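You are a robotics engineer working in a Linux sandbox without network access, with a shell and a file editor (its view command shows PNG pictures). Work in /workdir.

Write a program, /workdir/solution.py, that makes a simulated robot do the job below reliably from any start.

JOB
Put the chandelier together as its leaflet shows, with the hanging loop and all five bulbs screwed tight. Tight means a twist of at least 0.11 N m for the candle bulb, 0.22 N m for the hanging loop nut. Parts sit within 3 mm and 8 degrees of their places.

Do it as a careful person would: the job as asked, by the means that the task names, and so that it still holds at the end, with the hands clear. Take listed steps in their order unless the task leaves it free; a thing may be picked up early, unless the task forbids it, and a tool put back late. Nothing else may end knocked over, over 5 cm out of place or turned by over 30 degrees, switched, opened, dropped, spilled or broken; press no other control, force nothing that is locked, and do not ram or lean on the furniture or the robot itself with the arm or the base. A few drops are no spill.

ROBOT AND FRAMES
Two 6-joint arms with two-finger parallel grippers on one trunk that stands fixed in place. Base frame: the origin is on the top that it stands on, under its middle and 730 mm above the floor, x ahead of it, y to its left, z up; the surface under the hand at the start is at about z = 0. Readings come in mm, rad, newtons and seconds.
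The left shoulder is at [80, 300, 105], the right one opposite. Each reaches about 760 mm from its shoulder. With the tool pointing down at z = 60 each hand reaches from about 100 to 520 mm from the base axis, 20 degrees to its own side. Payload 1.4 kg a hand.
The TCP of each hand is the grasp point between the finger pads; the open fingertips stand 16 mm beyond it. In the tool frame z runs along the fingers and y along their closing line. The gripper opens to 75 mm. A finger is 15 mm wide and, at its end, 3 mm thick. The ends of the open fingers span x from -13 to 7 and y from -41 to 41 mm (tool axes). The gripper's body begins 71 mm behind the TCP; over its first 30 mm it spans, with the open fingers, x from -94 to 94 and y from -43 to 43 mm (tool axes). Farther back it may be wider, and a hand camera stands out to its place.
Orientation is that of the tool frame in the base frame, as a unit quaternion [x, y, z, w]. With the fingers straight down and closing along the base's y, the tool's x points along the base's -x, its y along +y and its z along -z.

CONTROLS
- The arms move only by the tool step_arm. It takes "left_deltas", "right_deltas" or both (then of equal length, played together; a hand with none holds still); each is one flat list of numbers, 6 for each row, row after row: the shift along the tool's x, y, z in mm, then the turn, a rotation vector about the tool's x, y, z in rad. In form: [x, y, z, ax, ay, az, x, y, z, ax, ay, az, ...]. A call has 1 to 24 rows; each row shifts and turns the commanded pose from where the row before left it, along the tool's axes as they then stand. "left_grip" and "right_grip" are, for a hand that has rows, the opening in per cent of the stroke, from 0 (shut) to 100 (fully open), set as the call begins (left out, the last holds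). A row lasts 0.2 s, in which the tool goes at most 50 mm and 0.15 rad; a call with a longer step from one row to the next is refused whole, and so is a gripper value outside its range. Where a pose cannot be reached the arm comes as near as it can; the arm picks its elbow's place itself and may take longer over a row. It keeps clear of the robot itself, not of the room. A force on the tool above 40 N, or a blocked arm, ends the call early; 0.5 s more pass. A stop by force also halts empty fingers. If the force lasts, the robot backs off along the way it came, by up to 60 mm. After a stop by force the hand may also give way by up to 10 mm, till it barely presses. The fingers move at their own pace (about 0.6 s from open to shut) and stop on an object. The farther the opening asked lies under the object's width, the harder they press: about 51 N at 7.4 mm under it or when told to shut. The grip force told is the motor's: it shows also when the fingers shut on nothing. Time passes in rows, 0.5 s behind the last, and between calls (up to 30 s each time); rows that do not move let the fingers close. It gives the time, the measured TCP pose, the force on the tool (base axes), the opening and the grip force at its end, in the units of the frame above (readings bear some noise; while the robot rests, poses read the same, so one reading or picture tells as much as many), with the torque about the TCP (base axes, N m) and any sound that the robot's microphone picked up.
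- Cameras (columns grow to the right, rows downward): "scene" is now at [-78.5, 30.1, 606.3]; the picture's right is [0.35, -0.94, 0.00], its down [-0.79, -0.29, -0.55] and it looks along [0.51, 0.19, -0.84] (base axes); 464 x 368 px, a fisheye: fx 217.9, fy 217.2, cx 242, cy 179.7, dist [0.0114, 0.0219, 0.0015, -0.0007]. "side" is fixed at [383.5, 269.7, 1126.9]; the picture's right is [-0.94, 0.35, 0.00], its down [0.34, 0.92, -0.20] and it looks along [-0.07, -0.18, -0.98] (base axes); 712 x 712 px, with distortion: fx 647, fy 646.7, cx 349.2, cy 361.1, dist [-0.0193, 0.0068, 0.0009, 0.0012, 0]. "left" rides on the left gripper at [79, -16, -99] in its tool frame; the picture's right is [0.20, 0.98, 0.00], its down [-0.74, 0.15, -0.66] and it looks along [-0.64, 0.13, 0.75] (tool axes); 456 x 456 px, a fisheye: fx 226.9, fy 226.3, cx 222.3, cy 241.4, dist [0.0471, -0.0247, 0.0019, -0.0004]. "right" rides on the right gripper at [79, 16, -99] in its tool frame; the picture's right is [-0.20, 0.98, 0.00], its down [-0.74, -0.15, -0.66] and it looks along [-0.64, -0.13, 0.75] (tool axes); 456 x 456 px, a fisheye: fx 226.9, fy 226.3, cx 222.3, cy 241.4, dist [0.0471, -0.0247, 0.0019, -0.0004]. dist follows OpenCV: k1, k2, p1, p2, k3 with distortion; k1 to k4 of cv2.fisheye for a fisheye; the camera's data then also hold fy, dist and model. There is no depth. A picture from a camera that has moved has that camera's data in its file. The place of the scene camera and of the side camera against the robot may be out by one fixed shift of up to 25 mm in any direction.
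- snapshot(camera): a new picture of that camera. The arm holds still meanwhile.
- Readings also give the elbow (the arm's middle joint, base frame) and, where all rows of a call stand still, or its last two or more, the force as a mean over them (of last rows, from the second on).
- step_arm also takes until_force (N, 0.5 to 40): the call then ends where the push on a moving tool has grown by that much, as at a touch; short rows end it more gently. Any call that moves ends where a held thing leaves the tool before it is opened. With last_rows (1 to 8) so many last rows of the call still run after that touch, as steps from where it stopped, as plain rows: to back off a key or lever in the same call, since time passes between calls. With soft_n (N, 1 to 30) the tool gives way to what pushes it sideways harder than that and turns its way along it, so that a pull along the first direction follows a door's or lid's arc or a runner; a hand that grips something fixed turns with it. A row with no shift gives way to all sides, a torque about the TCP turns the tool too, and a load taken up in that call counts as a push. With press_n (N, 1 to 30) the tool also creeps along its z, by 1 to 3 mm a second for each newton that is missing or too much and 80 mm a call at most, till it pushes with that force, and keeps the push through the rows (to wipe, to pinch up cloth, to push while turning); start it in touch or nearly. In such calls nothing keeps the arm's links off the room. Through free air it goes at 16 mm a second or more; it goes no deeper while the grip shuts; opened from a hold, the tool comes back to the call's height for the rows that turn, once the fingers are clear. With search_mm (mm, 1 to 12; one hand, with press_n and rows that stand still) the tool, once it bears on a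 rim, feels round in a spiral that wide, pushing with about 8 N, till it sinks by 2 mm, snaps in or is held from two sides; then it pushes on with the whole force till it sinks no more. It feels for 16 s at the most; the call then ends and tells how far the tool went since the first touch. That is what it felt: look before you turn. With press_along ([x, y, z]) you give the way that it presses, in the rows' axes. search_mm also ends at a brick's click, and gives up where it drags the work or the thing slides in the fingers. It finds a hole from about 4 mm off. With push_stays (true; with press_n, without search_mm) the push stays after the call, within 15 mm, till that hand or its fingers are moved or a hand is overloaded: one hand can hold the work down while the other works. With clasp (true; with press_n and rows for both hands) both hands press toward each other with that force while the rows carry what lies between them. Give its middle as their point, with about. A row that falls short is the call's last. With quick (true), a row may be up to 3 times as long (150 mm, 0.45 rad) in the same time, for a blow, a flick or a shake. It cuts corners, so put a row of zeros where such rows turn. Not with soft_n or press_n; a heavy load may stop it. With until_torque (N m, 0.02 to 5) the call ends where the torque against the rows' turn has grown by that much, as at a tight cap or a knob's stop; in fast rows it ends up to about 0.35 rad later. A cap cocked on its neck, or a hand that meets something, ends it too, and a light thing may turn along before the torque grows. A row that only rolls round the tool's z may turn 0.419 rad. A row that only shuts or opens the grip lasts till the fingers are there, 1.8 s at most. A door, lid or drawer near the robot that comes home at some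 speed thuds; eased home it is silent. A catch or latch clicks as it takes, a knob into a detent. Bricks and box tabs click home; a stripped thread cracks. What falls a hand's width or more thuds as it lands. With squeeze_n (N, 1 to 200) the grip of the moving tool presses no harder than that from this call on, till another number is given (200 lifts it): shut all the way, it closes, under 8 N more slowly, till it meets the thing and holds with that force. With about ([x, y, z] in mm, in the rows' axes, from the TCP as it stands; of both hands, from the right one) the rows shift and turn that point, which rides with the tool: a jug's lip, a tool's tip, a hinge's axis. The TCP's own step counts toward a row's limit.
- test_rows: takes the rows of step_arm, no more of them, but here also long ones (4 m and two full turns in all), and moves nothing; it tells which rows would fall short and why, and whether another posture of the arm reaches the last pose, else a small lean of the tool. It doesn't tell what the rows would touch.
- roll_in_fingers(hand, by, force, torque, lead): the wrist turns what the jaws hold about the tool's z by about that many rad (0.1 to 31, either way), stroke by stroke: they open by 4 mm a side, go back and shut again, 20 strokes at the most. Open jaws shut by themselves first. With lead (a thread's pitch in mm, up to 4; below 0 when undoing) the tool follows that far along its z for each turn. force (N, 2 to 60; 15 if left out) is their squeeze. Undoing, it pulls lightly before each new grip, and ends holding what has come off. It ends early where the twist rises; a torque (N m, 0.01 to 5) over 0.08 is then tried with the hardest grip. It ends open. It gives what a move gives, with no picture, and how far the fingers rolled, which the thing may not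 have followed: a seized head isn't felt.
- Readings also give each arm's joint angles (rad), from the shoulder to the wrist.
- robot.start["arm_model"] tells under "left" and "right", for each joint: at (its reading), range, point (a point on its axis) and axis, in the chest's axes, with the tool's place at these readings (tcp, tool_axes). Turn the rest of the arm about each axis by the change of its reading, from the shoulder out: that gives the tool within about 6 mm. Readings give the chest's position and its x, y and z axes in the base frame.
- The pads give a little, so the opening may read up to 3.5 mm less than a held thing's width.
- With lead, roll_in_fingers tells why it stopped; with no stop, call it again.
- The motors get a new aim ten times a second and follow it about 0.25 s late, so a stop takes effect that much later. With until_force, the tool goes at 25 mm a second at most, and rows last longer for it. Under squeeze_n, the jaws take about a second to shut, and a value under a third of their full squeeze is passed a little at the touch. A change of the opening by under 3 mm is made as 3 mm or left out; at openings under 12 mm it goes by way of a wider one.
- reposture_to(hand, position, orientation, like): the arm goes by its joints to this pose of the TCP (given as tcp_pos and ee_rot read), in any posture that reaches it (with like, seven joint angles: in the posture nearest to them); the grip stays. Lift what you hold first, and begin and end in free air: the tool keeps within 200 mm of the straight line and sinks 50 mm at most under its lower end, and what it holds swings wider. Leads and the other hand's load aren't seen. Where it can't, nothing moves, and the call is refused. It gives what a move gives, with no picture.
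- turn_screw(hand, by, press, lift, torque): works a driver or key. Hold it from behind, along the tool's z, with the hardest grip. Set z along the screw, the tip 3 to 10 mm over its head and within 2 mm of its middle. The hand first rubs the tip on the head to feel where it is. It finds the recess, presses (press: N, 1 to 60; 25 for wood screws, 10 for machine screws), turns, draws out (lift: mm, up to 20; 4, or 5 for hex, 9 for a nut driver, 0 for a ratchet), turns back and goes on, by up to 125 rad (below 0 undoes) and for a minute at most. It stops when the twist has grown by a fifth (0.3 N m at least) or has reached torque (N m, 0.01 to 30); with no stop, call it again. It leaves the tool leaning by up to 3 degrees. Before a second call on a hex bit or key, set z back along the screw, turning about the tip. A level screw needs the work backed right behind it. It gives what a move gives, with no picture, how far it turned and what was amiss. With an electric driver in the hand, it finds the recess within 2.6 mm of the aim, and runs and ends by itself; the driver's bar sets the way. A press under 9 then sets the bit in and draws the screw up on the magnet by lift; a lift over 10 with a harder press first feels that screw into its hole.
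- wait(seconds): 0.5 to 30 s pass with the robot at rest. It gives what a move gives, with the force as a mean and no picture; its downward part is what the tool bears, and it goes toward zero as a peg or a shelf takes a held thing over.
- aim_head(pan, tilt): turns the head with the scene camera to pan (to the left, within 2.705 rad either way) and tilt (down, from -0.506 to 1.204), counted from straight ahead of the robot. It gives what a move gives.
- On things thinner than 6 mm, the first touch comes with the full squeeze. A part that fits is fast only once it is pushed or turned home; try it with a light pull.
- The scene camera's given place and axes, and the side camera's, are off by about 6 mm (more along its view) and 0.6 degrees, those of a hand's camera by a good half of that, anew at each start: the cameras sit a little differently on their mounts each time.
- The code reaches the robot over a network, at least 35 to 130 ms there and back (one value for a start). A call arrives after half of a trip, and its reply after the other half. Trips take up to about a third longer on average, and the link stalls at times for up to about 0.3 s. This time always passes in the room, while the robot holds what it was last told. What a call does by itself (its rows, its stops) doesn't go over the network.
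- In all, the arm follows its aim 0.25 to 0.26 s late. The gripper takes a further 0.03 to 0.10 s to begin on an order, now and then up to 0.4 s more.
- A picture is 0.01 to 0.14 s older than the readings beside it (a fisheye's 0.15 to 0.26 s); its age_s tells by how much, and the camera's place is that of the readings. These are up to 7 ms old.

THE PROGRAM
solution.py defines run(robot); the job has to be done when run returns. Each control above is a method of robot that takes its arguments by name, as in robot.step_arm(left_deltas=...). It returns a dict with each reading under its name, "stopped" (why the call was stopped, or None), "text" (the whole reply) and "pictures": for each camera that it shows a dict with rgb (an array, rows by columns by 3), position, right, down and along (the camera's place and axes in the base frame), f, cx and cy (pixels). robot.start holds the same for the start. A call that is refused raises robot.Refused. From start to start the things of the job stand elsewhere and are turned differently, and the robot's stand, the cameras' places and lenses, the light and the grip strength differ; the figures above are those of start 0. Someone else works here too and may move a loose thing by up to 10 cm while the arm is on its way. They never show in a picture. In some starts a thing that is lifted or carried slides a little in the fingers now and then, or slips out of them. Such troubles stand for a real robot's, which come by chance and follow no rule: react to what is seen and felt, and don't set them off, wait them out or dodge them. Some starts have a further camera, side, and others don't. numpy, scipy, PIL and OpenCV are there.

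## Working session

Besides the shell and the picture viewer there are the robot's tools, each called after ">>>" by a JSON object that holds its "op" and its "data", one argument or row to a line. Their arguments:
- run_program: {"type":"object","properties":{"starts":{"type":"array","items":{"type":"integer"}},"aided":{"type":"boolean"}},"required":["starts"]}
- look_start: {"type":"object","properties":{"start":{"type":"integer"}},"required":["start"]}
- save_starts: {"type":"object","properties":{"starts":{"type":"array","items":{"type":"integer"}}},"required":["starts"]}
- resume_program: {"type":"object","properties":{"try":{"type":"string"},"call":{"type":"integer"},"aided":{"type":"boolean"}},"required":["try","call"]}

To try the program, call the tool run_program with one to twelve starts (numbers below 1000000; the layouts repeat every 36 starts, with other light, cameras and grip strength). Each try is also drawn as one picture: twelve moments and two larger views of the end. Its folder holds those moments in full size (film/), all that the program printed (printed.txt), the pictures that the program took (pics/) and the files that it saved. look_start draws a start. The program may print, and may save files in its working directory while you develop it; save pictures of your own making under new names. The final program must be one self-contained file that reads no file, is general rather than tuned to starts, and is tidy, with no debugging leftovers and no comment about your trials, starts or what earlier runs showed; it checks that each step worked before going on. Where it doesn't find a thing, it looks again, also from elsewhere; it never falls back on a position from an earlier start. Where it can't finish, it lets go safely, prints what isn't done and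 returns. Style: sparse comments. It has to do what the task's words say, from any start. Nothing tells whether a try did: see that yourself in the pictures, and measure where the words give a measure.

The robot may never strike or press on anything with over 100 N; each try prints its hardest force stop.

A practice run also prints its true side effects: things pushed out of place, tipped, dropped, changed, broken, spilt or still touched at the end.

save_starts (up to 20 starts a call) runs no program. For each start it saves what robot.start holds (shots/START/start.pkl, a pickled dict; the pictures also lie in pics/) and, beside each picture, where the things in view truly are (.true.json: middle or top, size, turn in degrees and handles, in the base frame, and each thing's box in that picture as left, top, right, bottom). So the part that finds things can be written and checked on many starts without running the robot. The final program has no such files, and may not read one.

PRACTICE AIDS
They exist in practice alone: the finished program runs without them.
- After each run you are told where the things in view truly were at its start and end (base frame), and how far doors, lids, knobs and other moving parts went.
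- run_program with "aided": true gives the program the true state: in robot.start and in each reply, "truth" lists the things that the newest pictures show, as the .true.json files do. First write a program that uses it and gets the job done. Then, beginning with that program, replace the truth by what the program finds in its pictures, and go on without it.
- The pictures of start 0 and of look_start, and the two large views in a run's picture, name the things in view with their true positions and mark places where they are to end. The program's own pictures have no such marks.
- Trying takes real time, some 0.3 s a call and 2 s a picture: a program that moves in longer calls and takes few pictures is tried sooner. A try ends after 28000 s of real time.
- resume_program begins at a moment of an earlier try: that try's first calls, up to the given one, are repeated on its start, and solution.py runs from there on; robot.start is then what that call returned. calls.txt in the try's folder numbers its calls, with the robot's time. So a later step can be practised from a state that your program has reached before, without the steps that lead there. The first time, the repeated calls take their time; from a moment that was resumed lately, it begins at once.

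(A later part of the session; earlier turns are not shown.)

```bash
cd /workdir && cat src/c_parts.py src/d_vision.py src/e_model.py
```

```text
# ---------------------------------------------------------------- the chandelier and its jig

BRONZE, BLACK, STEEL, BRASS, CREAM, GLASS, WALNUT, GREEN, PINE, PLY, GREY = range(11)
BOARD_TOP = 12.0
ARM_SPAN = 122.0
SOCKET_TOP, COLLAR_TOP, HUB_TOP, STEM_TOP = 140.0, 80.0, 76.0, 206.0

HUB = Lathe([(0, 10.6), (12.4, 19), (23.9, 35), (30, 48), (30, 68.5), (19, 76), (0, 76)], BRONZE)
STEM = Lathe([(0, 76), (4.8, 76), (4.8, 204.5), (3.5, 206), (0, 206)], STEEL)
SOCKET = Lathe([(0, 80), (9.8, 80), (9.8, 140), (7.5, 140), (5.5, 138), (5.5, 128), (0, 128)], BLACK)
COLLAR = Lathe([(0, 69.5), (4.7, 69.5), (14, 76.3), (14, 80), (0, 80)], BRONZE)
BOW = Tube([(29.2, 59.6), (36.8, 61.5), (44.3, 61.5), (51.1, 55.6), (55.3, 44), (59.6, 29.9), (66, 17.1), (73.8, 8.1),
            (83.7, 4.3), (94.6, 4.1), (105.1, 8.2), (113.6, 17.2), (119.4, 30.6), (121.9, 45.7), (122, 70)], 3.9, BRONZE)
FRAME = Group([(HUB, EYE), (STEM, EYE),
               (Group([(SOCKET, shift(ARM_SPAN, 0, 0)), (COLLAR, shift(ARM_SPAN, 0, 0)), (BOW, EYE)], 5), EYE)])

NUT = Lathe([(4.2, 0), (12, 0), (12, 18), (0, 18), (0, 14), (4.2, 14)], BRONZE)
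RING = Lathe([(15.8 + 2.6 * np.cos(a), 2.6 * np.sin(a)) for a in np.arange(10) * np.pi / 5], BRONZE)
RING_HEIGHT = 35.0
SHAPES = {
    "foot": Lathe([(5.2, 0), (27, 0), (27, 7), (18, 12), (8, 16), (5.2, 16)], BRASS),
    "vase": Lathe([(6, 0), (14, 0), (22, 13), (20.5, 24), (12, 50), (6, 50)], WALNUT),
    "ball": Lathe([(5.5, 0)] + [(19 * np.cos(a), 17 + 19 * np.sin(a)) for a in np.linspace(-1.108, 1.108, 11)]
                  + [(5.5, 34)], GREEN),
    "neck": Lathe([(5.2, 0), (16, 0), (16, 7), (8, 15), (5.2, 15)], BRASS),
    "loop": Group([(NUT, EYE), (RING, shift(0, 0, RING_HEIGHT) @ turn(0, np.pi / 2))]),
    "cup": Lathe([(10.5, 0), (14, 0), (26, 5), (26, 14), (24.5, 14), (24.5, 7), (14, 2), (10.5, 2)], BRASS),
    "sleeve": Lathe([(10.4, 0), (12.2, 0), (12.2, 56), (10.4, 56)], CREAM),
    "bulb": Group([(Lathe([(0, 0), (3.5, 0), (5, 1.5), (5, 10), (0, 10)], STEEL), EYE),
                   (Lathe([(0, 10), (7.5, 10), (10.5, 15), (14, 24), (16.5, 34), (17.5, 44), (16.7, 54), (14, 64),
                           (10, 74), (5.5, 83), (2, 89), (0, 89)], GLASS), EYE)]),
}
HOLDER = Lathe([(6.5, 0), (13, 0), (13, 16), (6.5, 16)], PINE)

# Sections of a finger: z, its span in x, its outer face, and its inner face at both ends of the span.
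FINGER_SECTIONS = [(16, -4.7, 6.2, 3.6, 0, 0), (0.7, -18.2, 5.2, 4.1, 0, 0.1), (-47, -58.9, 7.6, 21.4, 2.6, 1.1),
                   (-62, -80, 5.9, 24, 3.9, 2)]
FINGERS = {sign: Group([(Block([(x, sign * y, z) for z, x0, x1, outer, y0, y1 in pair
                                for x, y in ((x0, y0), (x0, outer), (x1, y1), (x1, outer))], GREY), EYE)
                        for pair in zip(FINGER_SECTIONS, FINGER_SECTIONS[1:])]) for sign in (1, -1)}
PALM = Group([(box((-94, -62, -70), (8, 62, -60), GREY), EYE), (box((-88, -46, -92), (3, 46, -70), GREY), EYE),
              (Lathe([(0, -200), (31, -200), (31, -92), (0, -92)], GREY), shift(-44, 0, 0))])


def hand_things(tool, opening):
    return [Thing(FINGERS[sign], tool @ shift(0, sign * opening / 2, 0)) for sign in (1, -1)] + [Thing(PALM, tool)]


BOARD = HOLDER


# ---------------------------------------------------------------- pictures and edges

LENS_RADIUS = 256
LINEAR = ((np.arange(256) / 255) ** 2.2).astype(np.float32)
RANDOM = np.random.default_rng(0)

# Per finish: mean and spread of warmth, tint and lightness, relative to the wood in the same picture.
COLOURS = np.zeros((12, 6), np.float32) + np.float32([0, 0, 0, 9, 9, 9])
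COLOURS[[BRONZE, BLACK, GREY]] = [0, 0, -2, 9, 9, 0.6]


def hues(linear):
    log = np.log(linear + np.float32(0.003))
    return log @ np.float32([[1, -0.5, 0], [0, 1, 1], [-1, -0.5, 0]])


def misfit_of(colour, finish):
    """Squared distance of colours from a finish, in units of its spread."""
    return (((colour - COLOURS[finish, ..., :3]) / COLOURS[finish, ..., 3:]) ** 2).sum(-1)


class View:
    """A fisheye picture and the pose of its camera (x right, y down, z ahead)."""

    def __init__(self, picture, pose=None):
        self.rgb = np.ascontiguousarray(picture["rgb"])
        self.focal = np.array([picture["f"], picture.get("fy", picture["f"])])
        self.middle = np.array([picture["cx"], picture["cy"]])
        self.bend = np.r_[1, picture.get("dist", [0] * 4)[:4]][::-1]
        u, _, v = np.linalg.svd(np.stack([picture[k] for k in ("right", "down", "along")], 1))
        self.told = shift(picture["position"])
        self.told[:3, :3] = u @ v
        self.pose = self.told if pose is None else pose
        self.blockers = []

    @property
    def eye(self):
        return self.pose[:3, 3]

    def project(self, points):
        p = (points - self.eye) @ self.pose[:3, :3]
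        r = np.hypot(p[..., 0], p[..., 1]) + 1e-9
        theta = np.minimum(np.arctan2(r, p[..., 2]), 1.6)
        return self.middle + self.focal * p[..., :2] * (theta * np.polyval(self.bend, theta ** 2) / r)[..., None]

    def rays(self, pixels):
        p = (np.asarray(pixels, float) - self.middle) / self.focal
        r = norm(p, axis=-1)
        theta = r
        for _ in range(8):
            theta = r / np.polyval(self.bend, theta ** 2)
        local = np.concatenate([unit(p) * np.sin(theta)[..., None], np.cos(theta)[..., None]], -1)
        return local @ self.pose[:3, :3].T

    def shows(self, pixels, margin=4):
        size = np.array(self.rgb.shape[1::-1])
        return ((pixels > margin) & (pixels < size - 1 - margin)).all(-1) & (
            norm(pixels - self.middle, axis=-1) < LENS_RADIUS - margin)

    def sees(self, points, others=()):
        seen = self.shows(self.project(points))
        for other in (*self.blockers, *others):
            if seen.any():
                seen[seen] = ~other.hides(points[seen], self.eye, -0.5)
        return seen

    def sample(self, pixels):
        """Linear light at these pixels."""
        flat = pixels.reshape(len(pixels), -1, 2).astype(np.float32)
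        out = cv2.remap(cv2.LUT(self.rgb, LINEAR), flat, None, cv2.INTER_LINEAR, borderMode=cv2.BORDER_REPLICATE)
        return out.reshape(pixels.shape[:-1] + (3,))

    @cached_property
    def wood(self):
        """The colour of the work top, against which all others are judged."""
        spots = np.mgrid[130:560:18, -420:520:18, 6:7].reshape(3, -1).T
        spots = spots[self.sees(spots.astype(float))]
        if len(spots) < 20:
            return np.float32([0.9, 0.05, -1.3])
        colours = hues(self.sample(self.project(spots)))
        warm = colours[colours[:, 0] >= np.percentile(colours[:, 0], 20)]
        return np.median(warm, 0)


def outline_in(view, thing, others=(), spacing=3.0):
    """The visible edges of thing in view, in world axes."""
    eye = view.eye
    step = max(spacing * norm(thing.centre - eye) / view.focal[0], 0.8)
    p, n, crease, finish = thing.shape.outline(apply(inverse(thing.pose), eye), step)
    p, n = apply(thing.pose, p), n @ thing.pose[:3, :3].T
    keep = np.flatnonzero(view.sees(p, [o for o in others if o is not thing]))
    keep = keep[~thing.hides(p[keep], eye)]
    return p[keep], n[keep], crease[keep], finish[keep]


class Edges:
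    """Edge strength across a thing's predicted outline, at offsets of up to reach pixels."""

    def __init__(self, view, thing, reach, others=(), spacing=3.0):
        self.view, self.thing = view, thing
        self.points, self.normals, self.crease, self.finish = outline_in(view, thing, others, spacing)
        self.scale = norm(self.points - view.eye, axis=1) / view.focal[0]
        reach = np.ceil(reach * 2) / 2
        self.offsets = np.arange(-reach, reach + 0.1, 0.5)
        self.count = len(self.points)
        if not self.count:
            self.strength = self.places = np.zeros((0, len(self.offsets)))
            return
        base = view.project(self.points)
        across = view.project(self.points + self.normals * self.scale[:, None]) - base
        lengthwise = unit(across[:, ::-1] * [1, -1])
        steps = np.arange(-reach - 2.5, reach + 2.6, 0.5)
        pixels = base[:, None] + steps[:, None] * across[:, None]
        light = view.sample(pixels[:, :, None] + np.array([-1, 0, 1])[:, None] * lengthwise[:, None, None]).mean(2)
        size = norm(light[:, 6:-2] - light[:, 2:-6], axis=-1)
        before, at, after = size[:, :-2], size[:, 1:-1], size[:, 2:]
        peak = (at >= before) & (at > after)
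        self.places = self.offsets + np.clip(0.25 * (before - after) / (before - 2 * at + after - 1e-9), -0.3, 0.3)
        contrast = at / (0.004 + 0.22 * np.maximum(light[:, 3:-7], light[:, 7:-3]).mean(-1))
        colour = hues(light) - view.wood
        self.inner, self.outer = colour[:, 1:-9], colour[:, 9:-1]
        misfit = misfit_of(colour, self.finish[:, None])
        inner, outer = misfit[:, 1:-9], misfit[:, 9:-1]
        likely = 1 / (1 + (inner / 12) ** 2) / (1 + np.clip(inner - outer, 0, 20) / 3)
        likely[self.crease] = 0.4
        self.strength = peak * contrast ** 2 / (1 + contrast ** 2) * likely * view.shows(pixels[:, 5:-5], 2)

    def rates(self, pivot):
        """Pixels of offset for a shift of the thing and a turn of it about pivot."""
        return np.c_[self.normals, np.cross(self.points - pivot, self.normals)] / self.scale[:, None]

    def score(self, moved, blur):
        """Summed strength for each row of predicted offsets."""
        table = np.pad(self.strength, ((0, 0), (1, 1))).astype(np.float32)
        sharp = table.copy()
        for k in range(1, min(int(5 * blur), len(self.offsets))):
            fade = np.float32(np.exp(-0.5 * (k / 2 / blur) ** 2))
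            np.maximum(table[:, k:], fade * sharp[:, :-k], out=table[:, k:])
            np.maximum(table[:, :-k], fade * sharp[:, k:], out=table[:, :-k])
        table[:, [0, -1]] = 0
        k = np.clip((moved - self.offsets[0]) * 2 + 1.5, 0, table.shape[1] - 1).astype(int)
        return table[np.arange(self.count), k].sum(-1)

    def match(self, moved, width):
        """For predicted offsets, the misfit of the likeliest edge and its weight."""
        misfit = self.places - moved[:, None]
        weight = self.strength / (1 + (misfit / width) ** 2) ** 2
        pick = np.arange(self.count), weight.argmax(1)
        return misfit[pick], weight[pick]


class Fit:
    """Fits unknowns with prior covariance cov to edges, from coarse to fine.

    terms_at(x, reach, spacing) gives pairs of Edges and their pixel rates per unknown.
    """

    def __init__(self, terms_at, cov, reach, trust=1.0):
        self.prior, self.trust = np.linalg.inv(cov), trust
        self.x, self.info = np.zeros(len(cov)), self.prior
        while True:
            self.terms = [t for t in terms_at(self.x, reach, 3.0 if reach < 5 else 4.5) if t[0].count]
            starts = self.guesses(cov, reach) if reach > 3.5 and self.terms else [np.zeros(len(cov))]
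            widths = np.geomspace(np.clip(reach / 3, 1.2, 2.5), 1.0, 6)
            _, step, self.info = max((self.descend(s, widths) for s in starts), key=lambda r: r[0])
            self.x = self.x + step
            if reach <= 2.5:
                break
            reach = 2.5 if reach < 8 else 4.0
            cov = np.linalg.inv(self.prior + (self.info - self.prior) / 500)
        self.weights = [edges.match(rates @ step, 1.0)[1] for edges, rates in self.terms]

    def guesses(self, cov, reach):
        steps = RANDOM.standard_normal((int(12 * reach ** 2), len(cov))) @ np.linalg.cholesky(cov).T
        steps[0] = 0
        score = sum(edges.score(steps @ rates.T, max(reach / 5, 1)) for edges, rates in self.terms)
        return [steps[0], *steps[np.argsort(-score)[:4]]]

    def descend(self, step, widths):
        for width in widths:
            info, pull, total = self.prior.copy(), -self.prior @ self.x, 0
            for edges, rates in self.terms:
                moved = rates @ step
                misfit, weight = edges.match(moved, width)
                weighted = rates.T * weight * self.trust
                info += weighted @ rates
                pull += weighted @ (misfit + moved)
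                total += weight.sum()
            step = np.linalg.solve(info, pull)
        return total - 0.5 * (self.x + step) @ self.prior @ (self.x + step), step, info

    def support(self, shape=None, view=None):
        """The share of the visible outline that lies on edges, and its number of points."""
        found = [w[~e.crease] for (e, _), w in zip(self.terms, self.weights)
                 if shape in (None, e.thing.shape) and view in (None, e.view)]
        found = np.concatenate(found + [[]])
        return found.sum() / max(len(found), 1), len(found)


# ---------------------------------------------------------------- what the arms truly do

ZERO, SAG, PLAY, BASE, MOUNT, LOCAL = (slice(6 * i, 6 * i + 6) for i in range(6))
USUAL_ERRORS = {
    "left": [0.012, 0.010, -0.029, 0.030, -0.013, 0.030, 0, 0.0012, 0.004, 0.001, 0.014, 0.02,
             -0.0035, -0.001, -0.0006, -0.0016, -0.002, -0.002, 0, 3.4, -2.1, 0.0035, -0.007, 0],
    "right": [0.002, -0.007, 0.016, -0.021, 0.035, -0.027, 0, 0.0014, 0, 0.009, 0.015, 0.02,
              -0.0035, -0.001, -0.0006, -0.0016, -0.002, -0.002, 0, -3.4, 2.1, 0.0015, 0.007, 0]}
ERROR_SPREAD = np.r_[[0.025] * 6, 1e-5, 0.001, 0.002, 0.005, 0.008, 0.02, [0.001] * 6,
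                     2, 2, 2, [0.006] * 3, 3, 3, 3, [0.007] * 3, 0.001, 0.001, 0.0012, 0.002, 0.002, 0.002]
MASSES = [(1, 1.3, (0, 0, 132)), (2, 1.0, (122, 0, 30)), (3, 0.45, (0, 0, -44)), (4, 0.35, (0, 0, 0)),
          (5, 0.75, (-9, 0, -76))]


def load(side, q):
    """The torque of gravity on each joint, in N m."""
    poses = link_poses(side, q)
    torque = np.zeros(6)
    for link, mass, centre in MASSES:
        for j in range(link + 1):
            arm = apply(poses[link], centre) - poses[j][:3, 3]
            torque[j] += np.cross(arm, -0.00981 * mass * UP) @ poses[j][:3, AXES[j]]
    return torque


def about(pivot, point):
    """Converts a shift of pivot and a turn about it into those of point."""
    out = np.eye(6)
    out[:3, 3:] = np.cross(point - pivot, np.eye(3))
    return out


class ArmModel:
    """Maps joint readings to true poses, given the arm's errors."""

    def __init__(self, side, mount):
        self.side, self.told_mount = side, mount
        self.errors = np.r_[USUAL_ERRORS[side], np.zeros(12)]

    @property
    def base(self):
        pivot = shift(shoulder(self.side) * [1, 1, 0])
        return pivot @ twist(self.errors[BASE]) @ inverse(pivot)

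    @property
    def mount(self):
        return self.told_mount @ twist(self.errors[MOUNT])

    def deviation(self, q, strain):
        e = self.errors
        return e[ZERO] + e[SAG] * load(self.side, q) + e[PLAY] * strain + e[LOCAL]

    def tool(self, q):
        return self.base @ forward(self.side, q)

    def joints(self, tool):
        return solve_joints(self.side, inverse(self.base) @ tool)

    def camera_rates(self, q, strain, camera):
        """How the camera's pose changes with each error."""
        eye = camera[:3, 3]
        J = about(forward(self.side, q)[:3, 3], eye) @ jacobian(self.side, q)
        return np.hstack([J, J * load(self.side, q), J * strain, about(shoulder(self.side) * [1, 1, 0], eye),
                          np.kron(np.eye(2), camera[:3, :3]), J])


class Estimate:
    """A Kalman filter over both arms' errors and the places of the frame and the board."""
    PLACES = {"left": slice(0, 36), "right": slice(36, 72), "frame": slice(72, 75), "board": slice(75, 78)}

    def __init__(self, models):
        self.models = models
        self.frame, self.board = Thing(FRAME, EYE, "frame"), Thing(BOARD, EYE, "board")
        self.found, self.last = [], {}
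        self.cov = np.diag(np.r_[ERROR_SPREAD, ERROR_SPREAD, [1, 1, 0.01] * 2] ** 2)
        self.set(np.r_[models["left"].errors, models["right"].errors, np.zeros(6)])

    def set(self, x):
        self.x = x
        for side, model in self.models.items():
            model.errors = x[self.PLACES[side]]
        for thing in (self.frame, self.board):
            u, v, yaw = x[self.PLACES[thing.kind]]
            thing.pose = shift(u, v, BOARD_TOP) @ turn(2, yaw)

    def put(self, thing, place):
        self.x[self.PLACES[thing.kind]] = place
        self.set(self.x)
        if thing not in self.found:
            self.found.append(thing)

    def doubt(self, thing, mm):
        """Allows for thing having moved by about so much."""
        k = self.PLACES[thing.kind]
        self.cov[k, k] += np.diag([mm, mm, mm / 150]) ** 2

    def travel(self, side, q):
        """The part of an arm's error that depends on its posture fades as it moves."""
        keep = np.exp(-norm(q - self.last.get(side, q)) / 0.6 - 0.03)
        self.last[side] = q
        k = np.arange(78)[self.PLACES[side]][LOCAL]
        self.x[k] *= keep
        self.cov[k] *= keep
        self.cov[:, k] *= keep
        self.cov[k, k] += (1 - keep ** 2) * ERROR_SPREAD[LOCAL] ** 2

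    def pose_view(self, view):
        model = self.models[view.side]
        view.tool = model.tool(view.q + model.deviation(view.q, view.strain))
        view.pose = view.tool @ model.mount
        view.blockers = hand_things(view.tool, view.opening)

    def update(self, view, others=(), fingers=False):
        """Fits the landmarks, and if asked the fingers, to a picture. The result is not yet taken over."""
        start, arm = self.x.copy(), self.PLACES[view.side]

        def terms_at(x, reach, spacing):
            self.set(start + x)
            self.pose_view(view)
            camera = np.zeros((6, 78))
            camera[:, arm] = self.models[view.side].camera_rates(view.q, view.strain, view.pose)
            terms = []
            for thing in self.found:
                edges = Edges(view, thing, reach, [*self.found, *others], spacing)
                rates = -edges.rates(view.eye) @ camera
                rates[:, self.PLACES[thing.kind]] = edges.rates(thing.pose[:3, 3])[:, [0, 1, 5]]
                terms.append((edges, rates))
            if fingers:
                hand, view.blockers = view.blockers, view.blockers[2:]
                mount = np.zeros((6, 78))
                mount[:, arm][:, MOUNT] = camera[:, arm][:, MOUNT]
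                for thing in hand[:2]:
                    edges = Edges(view, thing, reach, hand, spacing)
                    edges.strength[edges.crease] = 0
                    terms.append((edges, -0.4 * edges.rates(view.eye) @ mount / 0.4))
                view.blockers = hand
            return terms

        rates = np.vstack([r for _, r in terms_at(0, 0.5, 12)] + [np.zeros((1, 78))])
        spread = np.sqrt(np.percentile(((rates @ self.cov) * rates).sum(1), 80))
        fit = Fit(terms_at, self.cov, np.clip(2.5 * spread + 1.5, 2.5, 18), 0.5)
        self.set(start)
        return fit

    def accept(self, view, fit):
        self.set(self.x + fit.x)
        cov = np.linalg.inv(fit.info)
        self.cov = (cov + cov.T) / 2
        self.pose_view(view)
```

```bash
cd /workdir && cat dev/sol.py dev/data.py dev/util.py dev/ex.py dev/truth.py dev/shapefit.py dev/t10.py dev/t13.py dev/t14.py dev/t15.py
```

```text
import glob,pickle,sys,time
exec(compile(''.join(open(f).read() for f in sorted(glob.glob('/workdir/src/*.py'))),'/workdir/dev/_all.py','exec'))
open('/workdir/dev/_all.py','w').write(''.join(open(f).read() for f in sorted(glob.glob('/workdir/src/*.py'))))
np.set_printoptions(precision=3,suppress=True,linewidth=170)
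from util import montage,bright,rundir,log
def draw(view,things,centre=None,half=None,size=450,others=(),gamma=.7,flip=True,spacing=3.0,colours=None):
    if centre is None: c=np.array([228.,228]); half=228
    else:
        c=view.project(np.asarray(centre,float)); half=half/norm(centre-view.eye)*227
    s=size/(2*half); sg=-1 if flip else 1
    M=np.array([[sg*s,0,size/2-sg*s*c[0]],[0,sg*s,size/2-sg*s*c[1]]])
    im=bright(cv2.warpAffine(view.rgb,M,(size,size),flags=cv2.INTER_CUBIC),gamma)
    for k,t in enumerate(things):
        p,n,cr,f=outline_in(view,t,others,spacing)
        for u,x in zip(view.project(p)@M[:,:2].T+M[:,2],cr):
            cv2.circle(im,tuple(np.rint(u*8).astype(int)),8 if size>1.5*2*half else 4,(colours[k] if colours else (0,255,255) if x else (255,0,0)),-1,cv2.LINE_AA,3)
    return im
from sol import *
import kin,json,truth as TR
def frame_truth(n):
    t=[t for t in TR.things(n%36) if t['name']=='chandelier frame'][0]
    yaw=np.radians(t['yaw']+90); return np.r_[np.array(t['centre'][:2])-11.65*np.array([np.cos(yaw),np.sin(yaw)]),yaw]
def views_of(run,start):
    L=pickle.load(open(rundir(run,start)+'/log.pkl','rb')); st=pickle.load(open(f'/workdir/shots/{start}/start.pkl','rb'))
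    models={c:ArmModel(c,inverse(kin.tcp(c,st))@View(st['pictures'][c]).told) for c in SIDES}; out=[]
    for l in L:
        if l['name']=='snapshot' and l['k']['camera'] in SIDES:
            c=l['k']['camera']; v=View(l['r']['pictures'][c]); v.side=c
            v.q=solve_joints(c,v.told@inverse(models[c].told_mount))[0]; v.cmd=l['cmd'][c]; v.strain=np.clip((v.cmd-v.q)/.012,-1,1); v.opening=l['last'][c+'_gripper_width']; out.append(v)
    return models,out
import sys; sys.path.insert(0,'/workdir/dev')
from kin import *; from cam import *
np.set_printoptions(precision=3,suppress=True,linewidth=170)
import glob
def rundir(n,start=None): return sorted(glob.glob(f'/workdir/runs/{int(n):03d}_start{"*" if start is None else start}'))[0]
def log(n): return pickle.load(open(rundir(n)+'/log.pkl','rb'))
def montage(ims,cols,name,scale=1,labels=None):
    ims=[cv2.resize(np.ascontiguousarray(i),None,fx=scale,fy=scale,interpolation=cv2.INTER_CUBIC if scale>1 else cv2.INTER_AREA) if scale!=1 else np.array(i) for i in ims]
    h=max(i.shape[0] for i in ims); w=max(i.shape[1] for i in ims)
    M=np.zeros((h*((len(ims)+cols-1)//cols),w*cols,3),np.uint8)
    for k,i in enumerate(ims):
        if labels is not None: cv2.putText(i,str(labels[k]),(3,16),0,.55,(255,255,0),1,cv2.LINE_AA)
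        M[k//cols*h:k//cols*h+i.shape[0],k%cols*w:k%cols*w+i.shape[1]]=i
    cv2.imwrite(f'/workdir/view/{name}.png',M[...,::-1])
def rays(c,uv):
    uv=np.asarray(uv,float); a=(uv[...,0]-c['cx'])/c['f']; b=(uv[...,1]-c['cy'])/c['fy']
    td=np.hypot(a,b)+1e-12; t=td.copy(); k=c['dist']
    for _ in range(6):
        t2=t*t; t=t-(t*(1+t2*(k[0]+t2*(k[1]+t2*(k[2]+t2*k[3]))))-td)/(1+t2*(3*k[0]+t2*(5*k[1]+t2*(7*k[2]+9*t2*k[3]))))
    return np.stack([a/td*np.sin(t),b/td*np.sin(t),np.cos(t)],-1)
def campose(c):
    U,_,V=np.linalg.svd(np.stack([c['right'],c['down'],c['along']],1)); return pose(U@V,c['position'])
def withpose(c,T): return dict(c,position=T[:3,3],right=T[:3,0],down=T[:3,1],along=T[:3,2])
def shots(n):
    out=[]
    for l in log(n):
        if l['name']=='snapshot':
            k=l['k']['camera']; out.append(dict(l['r']['pictures'][k],cam=k,last=l['last'],cmd=l['cmd'],n=l['n']))
    return out
def look(c,p,half=50,n=300,up=(0,0,1)):
    "pinhole view centred on p, spanning +-half mm at p"
    p=np.asarray(p,float); z=p-c['position']; z=z/np.linalg.norm(z); x=np.cross(z,up); x/=np.linalg.norm(x); y=np.cross(z,x)
    g=np.linspace(-half,half,n); uv=project(c,p+g[None,:,None]*x+g[:,None,None]*y).astype(np.float32)
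    return cv2.remap(np.ascontiguousarray(c['rgb']),uv[...,0],uv[...,1],cv2.INTER_CUBIC)
def bright(im,g=.6): return (255*(im/255.)**g).astype(np.uint8)
def tri(cs,uvs):
    A=np.zeros((3,3)); b=np.zeros(3)
    for c,uv in zip(cs,uvs):
        d=campose(c)[:3,:3]@rays(c,uv); M=np.eye(3)-np.outer(d,d); A+=M; b+=M@c['position']
    return np.linalg.solve(A,b)
def plane(c,o,u,v,hu,hv,res=.2,grid=10):
    a=np.arange(hu[0],hu[1],res); b=np.arange(hv[1],hv[0],-res)
    uv=project(c,np.asarray(o,float)+a[None,:,None]*np.asarray(u)+b[:,None,None]*np.asarray(v)).astype(np.float32)
    im=bright(cv2.remap(np.ascontiguousarray(c['rgb']),uv[...,0],uv[...,1],cv2.INTER_CUBIC),.65)
    if grid:
        for x in np.arange(np.ceil(hu[0]/grid)*grid,hu[1],grid):
            for y in np.arange(np.ceil(hv[0]/grid)*grid,hv[1],grid):
                cv2.circle(im,(int(round((x-hu[0])/res)),int(round((hv[1]-y)/res))),2 if x==0 or y==0 else 1,(255,0,0) if x==0 or y==0 else (0,80,255),-1)
    return im
def sideview(c,o,hu,hv,res=.2,grid=10):
    d=np.array(o,float)-c['position']; u=np.cross(d,[0,0,1]); return plane(c,o,u/np.linalg.norm(u),[0,0,1],hu,hv,res,grid)
import sys,pickle; sys.path.insert(0,'/workdir/dev')
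from kin import *
np.set_printoptions(precision=3,suppress=True,linewidth=170)
class Ex:
    def __init__(s,robot,sync=True):
        s.r=robot; s.log=[]; s.last=robot.start; s.q={}; s.n=0
        for side in SIDE:
            s.q[side]=joints(side,robot.start)
            if sync:
                T=fk(side,s.q[side])
                s.call('reposture_to',hand=side,position=T[:3,3].tolist(),orientation=Rot.from_matrix(T[:3,:3]).as_quat().tolist())
    def call(s,name,**k):
        r=getattr(s.r,name)(**k); s.n+=1
        if 'clock' in r: s.last=r
        s.log.append(dict(name=name,n=s.n,k=k,r={a:b for a,b in r.items() if a not in('text',)},last={a:b for a,b in s.last.items() if a not in('pictures','text','truth')},cmd={a:b.copy() for a,b in s.q.items()}))
        if r.get('stopped'): print('STOP',name,r['stopped'])
        return r
    def path(s,side,qs,**k):
        rows=[]; ends=[]; q=s.q[side]
        for g in qs:
            n=1
            while True:
                pts=[q+(g-q)*i/n for i in range(n+1)]
                d=[delta(fk(side,a),fk(side,b)) for a,b in zip(pts,pts[1:])]
                if all(np.linalg.norm(x[:3])<k.get('vmax',40) and np.linalg.norm(x[3:])<.14 for x in d): break
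                n+=1
            rows+=d; ends+=pts[1:]; q=g
        k.pop('vmax',0)
        for i in range(0,len(rows),24):
            s.q[side]=ends[min(i+23,len(rows)-1)]
            r=s.call('step_arm',**{side+'_deltas':np.concatenate(rows[i:i+24]).tolist()},**k)
        return r
    def go(s,side,T,still=2,**k):
        q=ik(side,T)
        if q is None: print('unreachable',T[:3,3],ik(side,T,False)); return
        return s.path(side,[q]*(1+still),**k)
    def line(s,side,T,step=10,still=2,**k):
        A=fk(side,s.q[side]); d=delta(A,T); n=max(1,int(np.ceil(max(np.linalg.norm(d[:3])/step,np.linalg.norm(d[3:])/.1))))
        qs=[ik(side,A@pose(Rot.from_rotvec(d[3:]*i/n).as_matrix(),d[:3]*i/n)) for i in range(1,n+1)]
        if any(q is None for q in qs): print('unreachable line'); return
        return s.path(side,qs+[qs[-1]]*still,**k)
    def snap(s,c): return s.call('snapshot',camera=c)['pictures'][c]
    def save(s): pickle.dump(s.log,open('log.pkl','wb'))
def aim(side,p,tilt,roll=0,daz=0):
    return tool(p,np.arctan2(p[1]-300*SIDE[side],p[0]-60)+daz,np.radians(tilt),roll)
import json,glob,pickle,sys
def things(n):
    out={}
    for f in sorted(glob.glob(f'/workdir/shots/{n}/pics/*.true.json')):
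        for t in json.load(open(f))['things']:
            out[(t['name'],tuple(t['centre']))]=t
    return [out[k] for k in sorted(out)]
if __name__=='__main__':
    for n in map(int,sys.argv[1:]):
        s=pickle.load(open(f'/workdir/shots/{n}/start.pkl','rb'))
        print('==',n,list(s['pictures']),s['head pan, tilt'], s['pictures']['scene']['position'], s['pictures']['scene']['rgb'].shape, s['pictures']['left']['rgb'].shape, s['left_tcp_pos'])
        for t in things(n):
            print('  ',t['name'],t['centre'],t['size'],'yaw',t['yaw'],'tilt',t['tilt'],t['foot_top_z'],{k:v for k,v in t.items() if k not in('name','centre','size','yaw','tilt','foot_top_z','box')})
from sol import *
from scipy.spatial import cKDTree
def shapefit(build,p0,sig,views,vsig=(.4,.0015),reaches=(5,4,3,2,2),spacing=3,show=True,bias=True,crease=.5):
    """build(p)-> f(view index)-> (things to fit, other things). p0,sig: dicts. views are corrected in place"""
    keys=list(p0); x=np.array([p0[k] for k in keys],float); x0=x.copy(); sg=np.array([sig.get(k,sig['*']) for k in keys]); b=0.
    T0=[v.pose.copy() for v in views]; n=len(x)
    for reach in reaches:
        f=build(dict(zip(keys,x))); h=np.minimum(sg*.02,.03)
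        fs=[build(dict(zip(keys,x+d))) for d in np.diag(h)]
        rec=[]
        for i,v in enumerate(views):
            ts,others=f(i); pert=None; rows=[]
            for k,t in enumerate(ts):
                e=Edges(v,t,reach,list(others)+list(ts),spacing)
                if e.count<5: continue
                pert=pert or [g(i)[0] for g in fs]
                step=max(spacing*norm(t.centre-v.eye)/v.focal[0],.8); J=np.zeros((e.count,n+7))
                for j in range(n):
                    u=pert[j][k]
                    if u.shape is t.shape and (u.pose==t.pose).all(): continue
                    p,nn,_,_=u.shape.outline(apply(inverse(u.pose),v.eye),step); p=apply(u.pose,p); nn=nn@u.axis.base[:3,:3].T if 0 else nn@u.pose[:3,:3].T
                    d,m=cKDTree(np.c_[p,nn*3]).query(np.c_[e.points,e.normals*3])
                    J[:,j]=np.clip(((p[m]-e.points)*e.normals).sum(1)/h[j],-1.5 if h[j]>.005 else -500,1.5 if h[j]>.005 else 500)/e.scale
                mid=len(e.offsets)//2
                if bias: J[:,n]=np.tanh((e.outer[:,mid].mean(-1)-e.inner[:,mid].mean(-1))/20)
                J[:,n+1:]=-e.rates(v.eye); rows.append((e,J))
            rec.append(rows)
        dx=np.zeros(n+1); dx[n]=b; dv=np.zeros((len(views),6)); vs=np.repeat(vsig,3)
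        for it in range(6):
            H=np.diag(np.r_[1/sg**2,1]); g=np.r_[(x0-x)/sg**2,0]; keep=[]; R=[]
            for i,rows in enumerate(rec):
                A=np.zeros((n+7,n+7)); r=np.zeros(n+7)
                for e,J in rows:
                    m=J@np.r_[dx,dv[i]]; mis,w=e.match(m,max(reach/2.5*.85**it,.6)); w=w*np.where(e.crease,crease,1)
                    A+=(J.T*w)@J; r+=(J.T*w)@(mis+m); R.append((mis,w))
                A[n+1:,n+1:]+=np.diag(1/vs**2); r[n+1:]+=offset(views[i].pose,T0[i])/vs**2
                K=np.linalg.inv(A[n+1:,n+1:]); H+=A[:n+1,:n+1]-A[:n+1,n+1:]@K@A[n+1:,:n+1]; g+=r[:n+1]-A[:n+1,n+1:]@K@r[n+1:]; keep.append((K,A[n+1:,:n+1],r[n+1:]))
            dx=np.linalg.solve(H,g); dv=np.array([K@(r-B@dx) for K,B,r in keep])
        x=x+dx[:n]; b=dx[n]
        for v,d in zip(views,dv): v.pose=nudged(v.pose,d)
        mis,w=np.concatenate([r[0] for r in R]),np.concatenate([r[1] for r in R])
        if show: print('reach',reach,'pts',len(w),'mean w %.3f rms %.3f bias %.3f'%(w.mean(),np.sqrt((w*mis**2).sum()/w.sum()),b))
    sd=np.sqrt(np.diag(np.linalg.inv(H)))
    if show: print(', '.join(f'{k}={v:.3f}' if s<.005 else f'{k}={v:.2f}'+(f'(±{s:.1f})' if s>.25 else '') for k,v,s in zip(keys,x,sd)))
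    return dict(zip(keys,x))
def six(p,name): return np.array([p[name+k] for k in 'xyzabc'])
def sixes(name,v=(0,)*6,s=(5,.02)): return dict(zip([name+k for k in 'xyzabc'],v)),dict(zip([name+k for k in 'xyzabc'],np.repeat(s,3)))
from data import *
for start in map(int,sys.argv[1:]):
    models,V=views_of(8,start); est=Estimate(models); est.put(est.frame,frame_truth(start)); est.doubt(est.frame,5); t=time.time(); out=[]
    V=V[:30]
    for i,v in enumerate(V):
        est.travel(v.side,v.q); f=est.update(v,fingers=i%15<3); s=f.support(FRAME); out.append(f'{s[0]:.2f}/{s[1]}')
        if s[0]>.3 or s[1]<30: est.accept(v,f)
        else: est.pose_view(v)
    print(start,' '.join(out),'%.1fs'%(time.time()-t),est.x[72:75]-frame_truth(start))
    for c in SIDES:
        e=models[c].errors; print('  ',c,(e[ZERO]*1000).round(),(e[SAG]*1000).round(1),e[BASE][:3].round(1),(e[BASE][3:]*1000).round(),e[MOUNT][:3].round(1),(e[MOUNT][3:]*1000).round())
montage([draw(v,[est.frame],size=380) for v in V[:15]],5,'a')
from t9 import *
p,_=pickle.load(open('/tmp/f.pkl','rb'))
# world of run 7's BA -> true world, by the frame
G=shift(385.3,90,12)@inverse(twist(six(p,'f'))); sc=122/p['span']
def true_view(i):
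    v=mk(i); T=G@v.pose; T[:3,3]=(T[:3,3]-[385.3,90,12])*sc+[385.3,90,12]; D=T@inverse(v.pose); v.pose=T
    for b in v.blockers: b.pose=D@b.pose
    return v
def mosaic(V,z,box=(40,760,-520,620),res=.7,best=5):
    xs=np.arange(box[1],box[0],-res); ys=np.arange(box[3],box[2],-res); P=np.stack(np.broadcast_arrays(xs[:,None],ys[None,:],z),-1).astype(float)
    C=[];W=[]
    for v in V:
        coarse=P[::8,::8]; seen=v.sees(coarse.reshape(-1,3)).reshape(coarse.shape[:2]); d=norm(coarse-v.eye,axis=-1)
        w=cv2.erode((seen*((v.eye[2]-z)/d)**3/d).astype(np.float32),np.ones((3,3)))
        W.append(cv2.resize(w,P.shape[1::-1])); C.append(cv2.remap(v.rgb,v.project(P).astype(np.float32),None,cv2.INTER_LINEAR))
    W=np.array(W); k=np.argsort(-W,0)[:best]; im=np.median(np.take_along_axis(np.array(C),k[...,None],0),0).astype(np.uint8)
    for x in range(-1000,1000,50):
        for y in range(-1000,1000,50): cv2.circle(im,(int((box[3]-y)/res),int((box[1]-x)/res)),2 if x%100==0==y%100 else 1,(255,0,0),-1)
        if x%100==0: cv2.putText(im,str(x),(0,int((box[1]-x)/res)+5),0,.5,(0,0,255),1); cv2.putText(im,str(x),(int((box[3]-x)/res)-12,12),0,.5,(0,0,255),1)
    return im
if __name__=='__main__':
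    V=[true_view(i) for i in list(range(64,154,3))+[9,10,11,12,26,27,28,31,34,37,38,41,42]]
    montage([mosaic(V,12.,best=3)],1,'a')
from t13 import *
from functools import lru_cache
import shapefit as SF
COLOURS[:]=[0,0,0,9,9,9]
idx=list(range(64,154,4))+[7,8,9,10,11,12,25,26,27,28,29,30,31,32,33,34,35,36,37,38,39,40,41,42,43]
V=[true_view(i) for i in idx]
for v in V: v.blockers.append(Thing(FRAME,shift(385.3,90,12)))
@lru_cache(None)
def L(prof,f): return Lathe(list(prof),f)
@lru_cache(None)
def Gr(*m): return Group([(s,shift(0,0,z)@turn(0,a)) for s,z,a in m])
@lru_cache(None)
def slab(x,y): return box((-x,-y,-12),(x,y,0),PLY)
p={};sig={'*':1.5}
def addpose(name,T,s=(3,.05)):
    P0[name]=T
    for k,v in zip('xyzab',[s[0]]*3+[s[1]]*2): p[name+'.'+k]=0; sig[name+'.'+k]=v
P0={}
def pose(p,name): return P0[name]@twist([p[name+'.'+k] for k in 'xyzab']+[p.get(name+'.c',0)])
def lying(b,t,z): b=np.r_[b,z]; return along(b,np.r_[t,z]-b)
addpose('board',shift(365,90,12),(1.5,.001)); p['board.c']=0; sig['board.c']=.005
addpose('foot',shift(164,-73,0),(2,.002)); addpose('neck',shift(233,-347,0),(2,.002)); addpose('vase',shift(376,-356,0),(2,.002)); addpose('ball',shift(523,-361,0),(2,.02))
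SL=[(196,335),(201,173),(227,80),(274,260),(310,383)]; CU=[(400,380),(400,465),(485,295),(485,380),(485,465)]
for i,c in enumerate(SL): addpose(f's{i}',shift(*c,12),(2,.002))
for i,c in enumerate(CU): addpose(f'c{i}',shift(*c,20),(1.5,.002))
addpose('bC',lying((252,-364),(340,-359),17)); addpose('bD',lying((197,-209),(127,-262),17)); addpose('bB',lying((288,-101),(205,-80),29))
addpose('loop',lying((178,-177),(152,-205),12)@turn(2,0),(5,.2)); p['loop.c']=0; sig['loop.c']=.3
p.update(bx=170,by=420,hr=13,hi=6.5,hz=16,pr=9.5,pz=16,qr=4,qz=12,cr=9.5,cz=24,er=14,
 fh=5.8,fz1=7,fr2=18,fz2=12,fr3=8,fz=16, nh=5.8,nz1=7,nr2=12,nz2=11,nr3=8,nz=15, vh=6,vr0=14,vr1=22,vz1=13,vr2=20.5,vr3=16.5,vr4=12, gh=6,gr=19,
 ch=10.8,cr0=14,cz1=5,ci=24.5,cz2=7,cr3=14,cz3=2,sr=12.2,si=10.6,
 b0=3.5,b1=5,b2=7.5,bz=10,b3=10.5,b4=14,b5=16.5,b6=17.5,b7=16.7,b8=14,b9=10,b10=5.5,b11=2,bl=89, lr=12,lz=18,lh=4.5,lR=15.8,lt=2.6,lc=35)
def shapes(p):
    g=lambda *a:tuple(a)
    zb=np.sqrt(max(p['gr']**2-17**2,1)); A=np.arcsin(17/p['gr'])
    return dict(
 foot=L(g((p['fh'],0),(27,0),(27,p['fz1']),(p['fr2'],p['fz2']),(p['fr3'],p['fz']),(p['fh'],p['fz'])),BRASS),
 neck=L(g((p['nh'],0),(16,0),(16,p['nz1']),(p['nr2'],p['nz2']),(p['nr3'],p['nz']),(p['nh'],p['nz'])),BRASS),
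 vase=L(g((p['vh'],0),(p['vr0'],0),(p['vr1'],p['vz1']),(p['vr2'],24),(p['vr3'],37),(p['vr4'],50),(p['vh'],50)),WALNUT),
 ball=L(g((p['gh'],0),*[(p['gr']*np.cos(a),17+p['gr']*np.sin(a)) for a in np.linspace(-A,A,11)],(p['gh'],34)),GREEN),
 cup=L(g((p['ch'],0),(p['cr0'],0),(26,p['cz1']),(26,14),(p['ci'],14),(p['ci'],p['cz2']),(p['cr3'],p['cz3']),(p['ch'],p['cz3'])),BRASS),
 sleeve=L(g((p['si'],0),(p['sr'],0),(p['sr'],56),(p['si'],56)),CREAM),
 bulb=Gr((L(g((0,0),(p['b0'],0),(p['b1'],1.5),(p['b1'],p['bz']),(0,p['bz'])),STEEL),0,0),(L(g((0,p['bz']),(p['b2'],p['bz']),(p['b3'],15),(p['b4'],24),(p['b5'],34),(p['b6'],44),(p['b7'],54),(p['b8'],64),(p['b9'],74),(p['b10'],83),(p['b11'],p['bl']),(0,p['bl'])),GLASS),0,0)),
 loop=Gr((L(g((p['lh'],0),(p['lr'],0),(p['lr'],p['lz']),(0,p['lz']),(0,14),(p['lh'],14)),BRONZE),0,0),(L(g(*[(p['lR']+p['lt']*np.cos(a),p['lt']*np.sin(a)) for a in np.arange(10)*np.pi/5]),BRONZE),p['lc'],np.pi/2)),
 holder=L(g((p['hi'],0),(p['hr'],0),(p['hr'],p['hz']),(p['hi'],p['hz'])),PINE),peg=L(g((0,0),(p['pr'],0),(p['pr'],p['pz']),(0,p['pz'])),PINE),
 pin=L(g((0,0),(p['qr'],0),(p['qr'],p['qz']),(0,p['qz'])),PINE),cpeg=L(g((0,0),(p['er'],0),(p['er'],8),(p['cr'],8),(p['cr'],p['cz']),(0,p['cz'])),PINE))
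J=dict(holder=[(120,-210),(120,-290),(120,-370),(45,-250),(45,-330)],peg=[(-55,245),(-55,310),(-55,375),(-125,277.5),(-125,342.5)],pin=[(-45,-210),(-45,-290),(-45,-370),(-125,-250)],cpeg=[(x-365,y-90) for x,y in CU])
for k in ('holder','peg','pin'):
    for i in range(len(J[k])):
        for a in 'xy': p[f'{k}{i}{a}']=0; sig[f'{k}{i}{a}']=3
def build(p):
    s=shapes(p); B=pose(p,'board')
    T=[Thing(slab(p['bx'],p['by']),B)]+[Thing(s[k],pose(p,k)) for k in ('foot','neck','vase','ball','loop')]+[Thing(s['sleeve'],pose(p,f's{i}')) for i in range(5)]+[Thing(s['cup'],pose(p,f'c{i}')) for i in range(5)]+[Thing(s['bulb'],pose(p,k)) for k in('bB','bC','bD')]
    T+=[Thing(s[k],B@shift(c[0]+p.get(f'{k}{i}x',0),c[1]+p.get(f'{k}{i}y',0),0)) for k in J for i,c in enumerate(J[k])]
    return lambda i:(T,[])
if __name__=='__main__':
    q=shapefit(build,p,sig,V,(.7,.002),reaches=(6,4,3,2,2),spacing=3,bias=False,show=False,crease=1)
    print(', '.join(f'{k}={v:.1f}' for k,v in q.items() if '.' not in k)); print(pose(q,'board')[:3,3],[pose(q,k)[:3,3].round(1).tolist() for k in ('foot','neck','vase','ball','c0','c3','s3','s4','bC')])
    pickle.dump((q,[v.pose for v in V]),open('/tmp/p.pkl','wb'))
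from t14 import *
q,PS=pickle.load(open('/tmp/p.pkl','rb'))
for v,T in zip(V,PS): v.pose=T
T=build(q)(0)[0]; ims=[]
for k,h in ((1,36),(2,24),(3,36),(4,28),(5,38),(10,38),(11,36),(17,52),(20,24),(25,24),(30,16)):
    t=T[k]; c=sorted([v for v in V if v.sees(t.centre[None]+[[0,0,0],[10,0,0],[-10,0,0],[0,10,0],[0,-10,0]]).all()],key=lambda v:norm(v.eye-t.centre))
    for v in ([c[0],min(c[1:4],key=lambda v:unit(v.eye-t.centre)[2])] if k<19 else c[:1]): ims.append(draw(v,[t],t.centre,h,370,T,.6,spacing=4))
montage(ims,5,'a')
```

```bash
cd /workdir && python3 dev/truth.py 0 && ls view | head -80 && ls runs/008_start0 && ls shots/0 shots/0/pics
```

```text
== 0 ['scene', 'right', 'left', 'side'] [0.354, 0.995] [-78.5  30.1 606.3] (368, 464, 3) (456, 456, 3) [399.7, 290.8, 115.5]
   brass column foot [164.0, -73.0, 8.0] [54.0, 54.0, 16.0] yaw -172.0 tilt 0 [0.0, 16.0] {}
   brass column neck [233.0, -347.0, 8.0] [32.0, 32.0, 15.0] yaw 150.0 tilt 0 [0.0, 15.0] {}
   brass drip cup [400.0, 380.0, 27.0] [52.0, 52.0, 14.0] yaw -90.0 tilt 0 [20.0, 34.0] {}
   brass drip cup [400.0, 465.0, 27.0] [52.0, 52.0, 14.0] yaw -90.0 tilt 0 [20.0, 34.0] {}
   brass drip cup [485.0, 295.0, 27.0] [52.0, 52.0, 14.0] yaw -90.0 tilt 0 [20.0, 34.0] {}
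   brass drip cup [485.0, 380.0, 27.0] [52.0, 52.0, 14.0] yaw -90.0 tilt 0 [20.0, 34.0] {}
   brass drip cup [485.0, 465.0, 27.0] [52.0, 52.0, 14.0] yaw -90.0 tilt 0 [20.0, 34.0] {}
   candle bulb [162.0, -235.0, 17.0] [35.0, 35.0, 89.0] yaw 127.0 tilt 91 [-8.0, 42.0] {}
   candle sleeve [196.0, 335.0, 40.0] [25.0, 24.0, 56.0] yaw 12.0 tilt 0 [12.0, 68.0] {}
   candle sleeve [201.0, 173.0, 40.0] [25.0, 24.0, 56.0] yaw 144.0 tilt 0 [12.0, 68.0] {}
   candle sleeve [227.0, 80.0, 40.0] [25.0, 24.0, 56.0] yaw -51.0 tilt 0 [12.0, 68.0] {}
   candle sleeve [274.0, 260.0, 40.0] [25.0, 24.0, 56.0] yaw -63.0 tilt 0 [12.0, 68.0] {}
   candle sleeve [310.0, 383.0, 40.0] [25.0, 24.0, 56.0] yaw -50.0 tilt 0 [12.0, 68.0] {}
   chandelier frame [397.0, 90.0, 115.0] [260.0, 249.0, 206.0] yaw -90.0 tilt 0 [12.0, 218.0] {}
   green column ball [523.0, -361.0, 17.0] [38.0, 38.0, 34.0] yaw 171.0 tilt 0 [0.0, 34.0] {}
   wooden column vase [376.0, -356.0, 25.0] [44.0, 44.0, 50.0] yaw 25.0 tilt 0 [0.0, 50.0] {}
a.png
b.png
c.png
leaf.png
m0.png
m1.png
m2.png
m3.png
m4.png
m5.png
calls.txt
film
film.png
log.pkl
pics
printed.txt
solution.py
shots/0:
pics
start.pkl

shots/0/pics:
000_left.json
000_left.png
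000_left.true.json
000_right.json
000_right.png
000_right.true.json
000_scene.json
000_scene.png
000_scene.true.json
000_side.json
000_side.png
000_side.true.json
```

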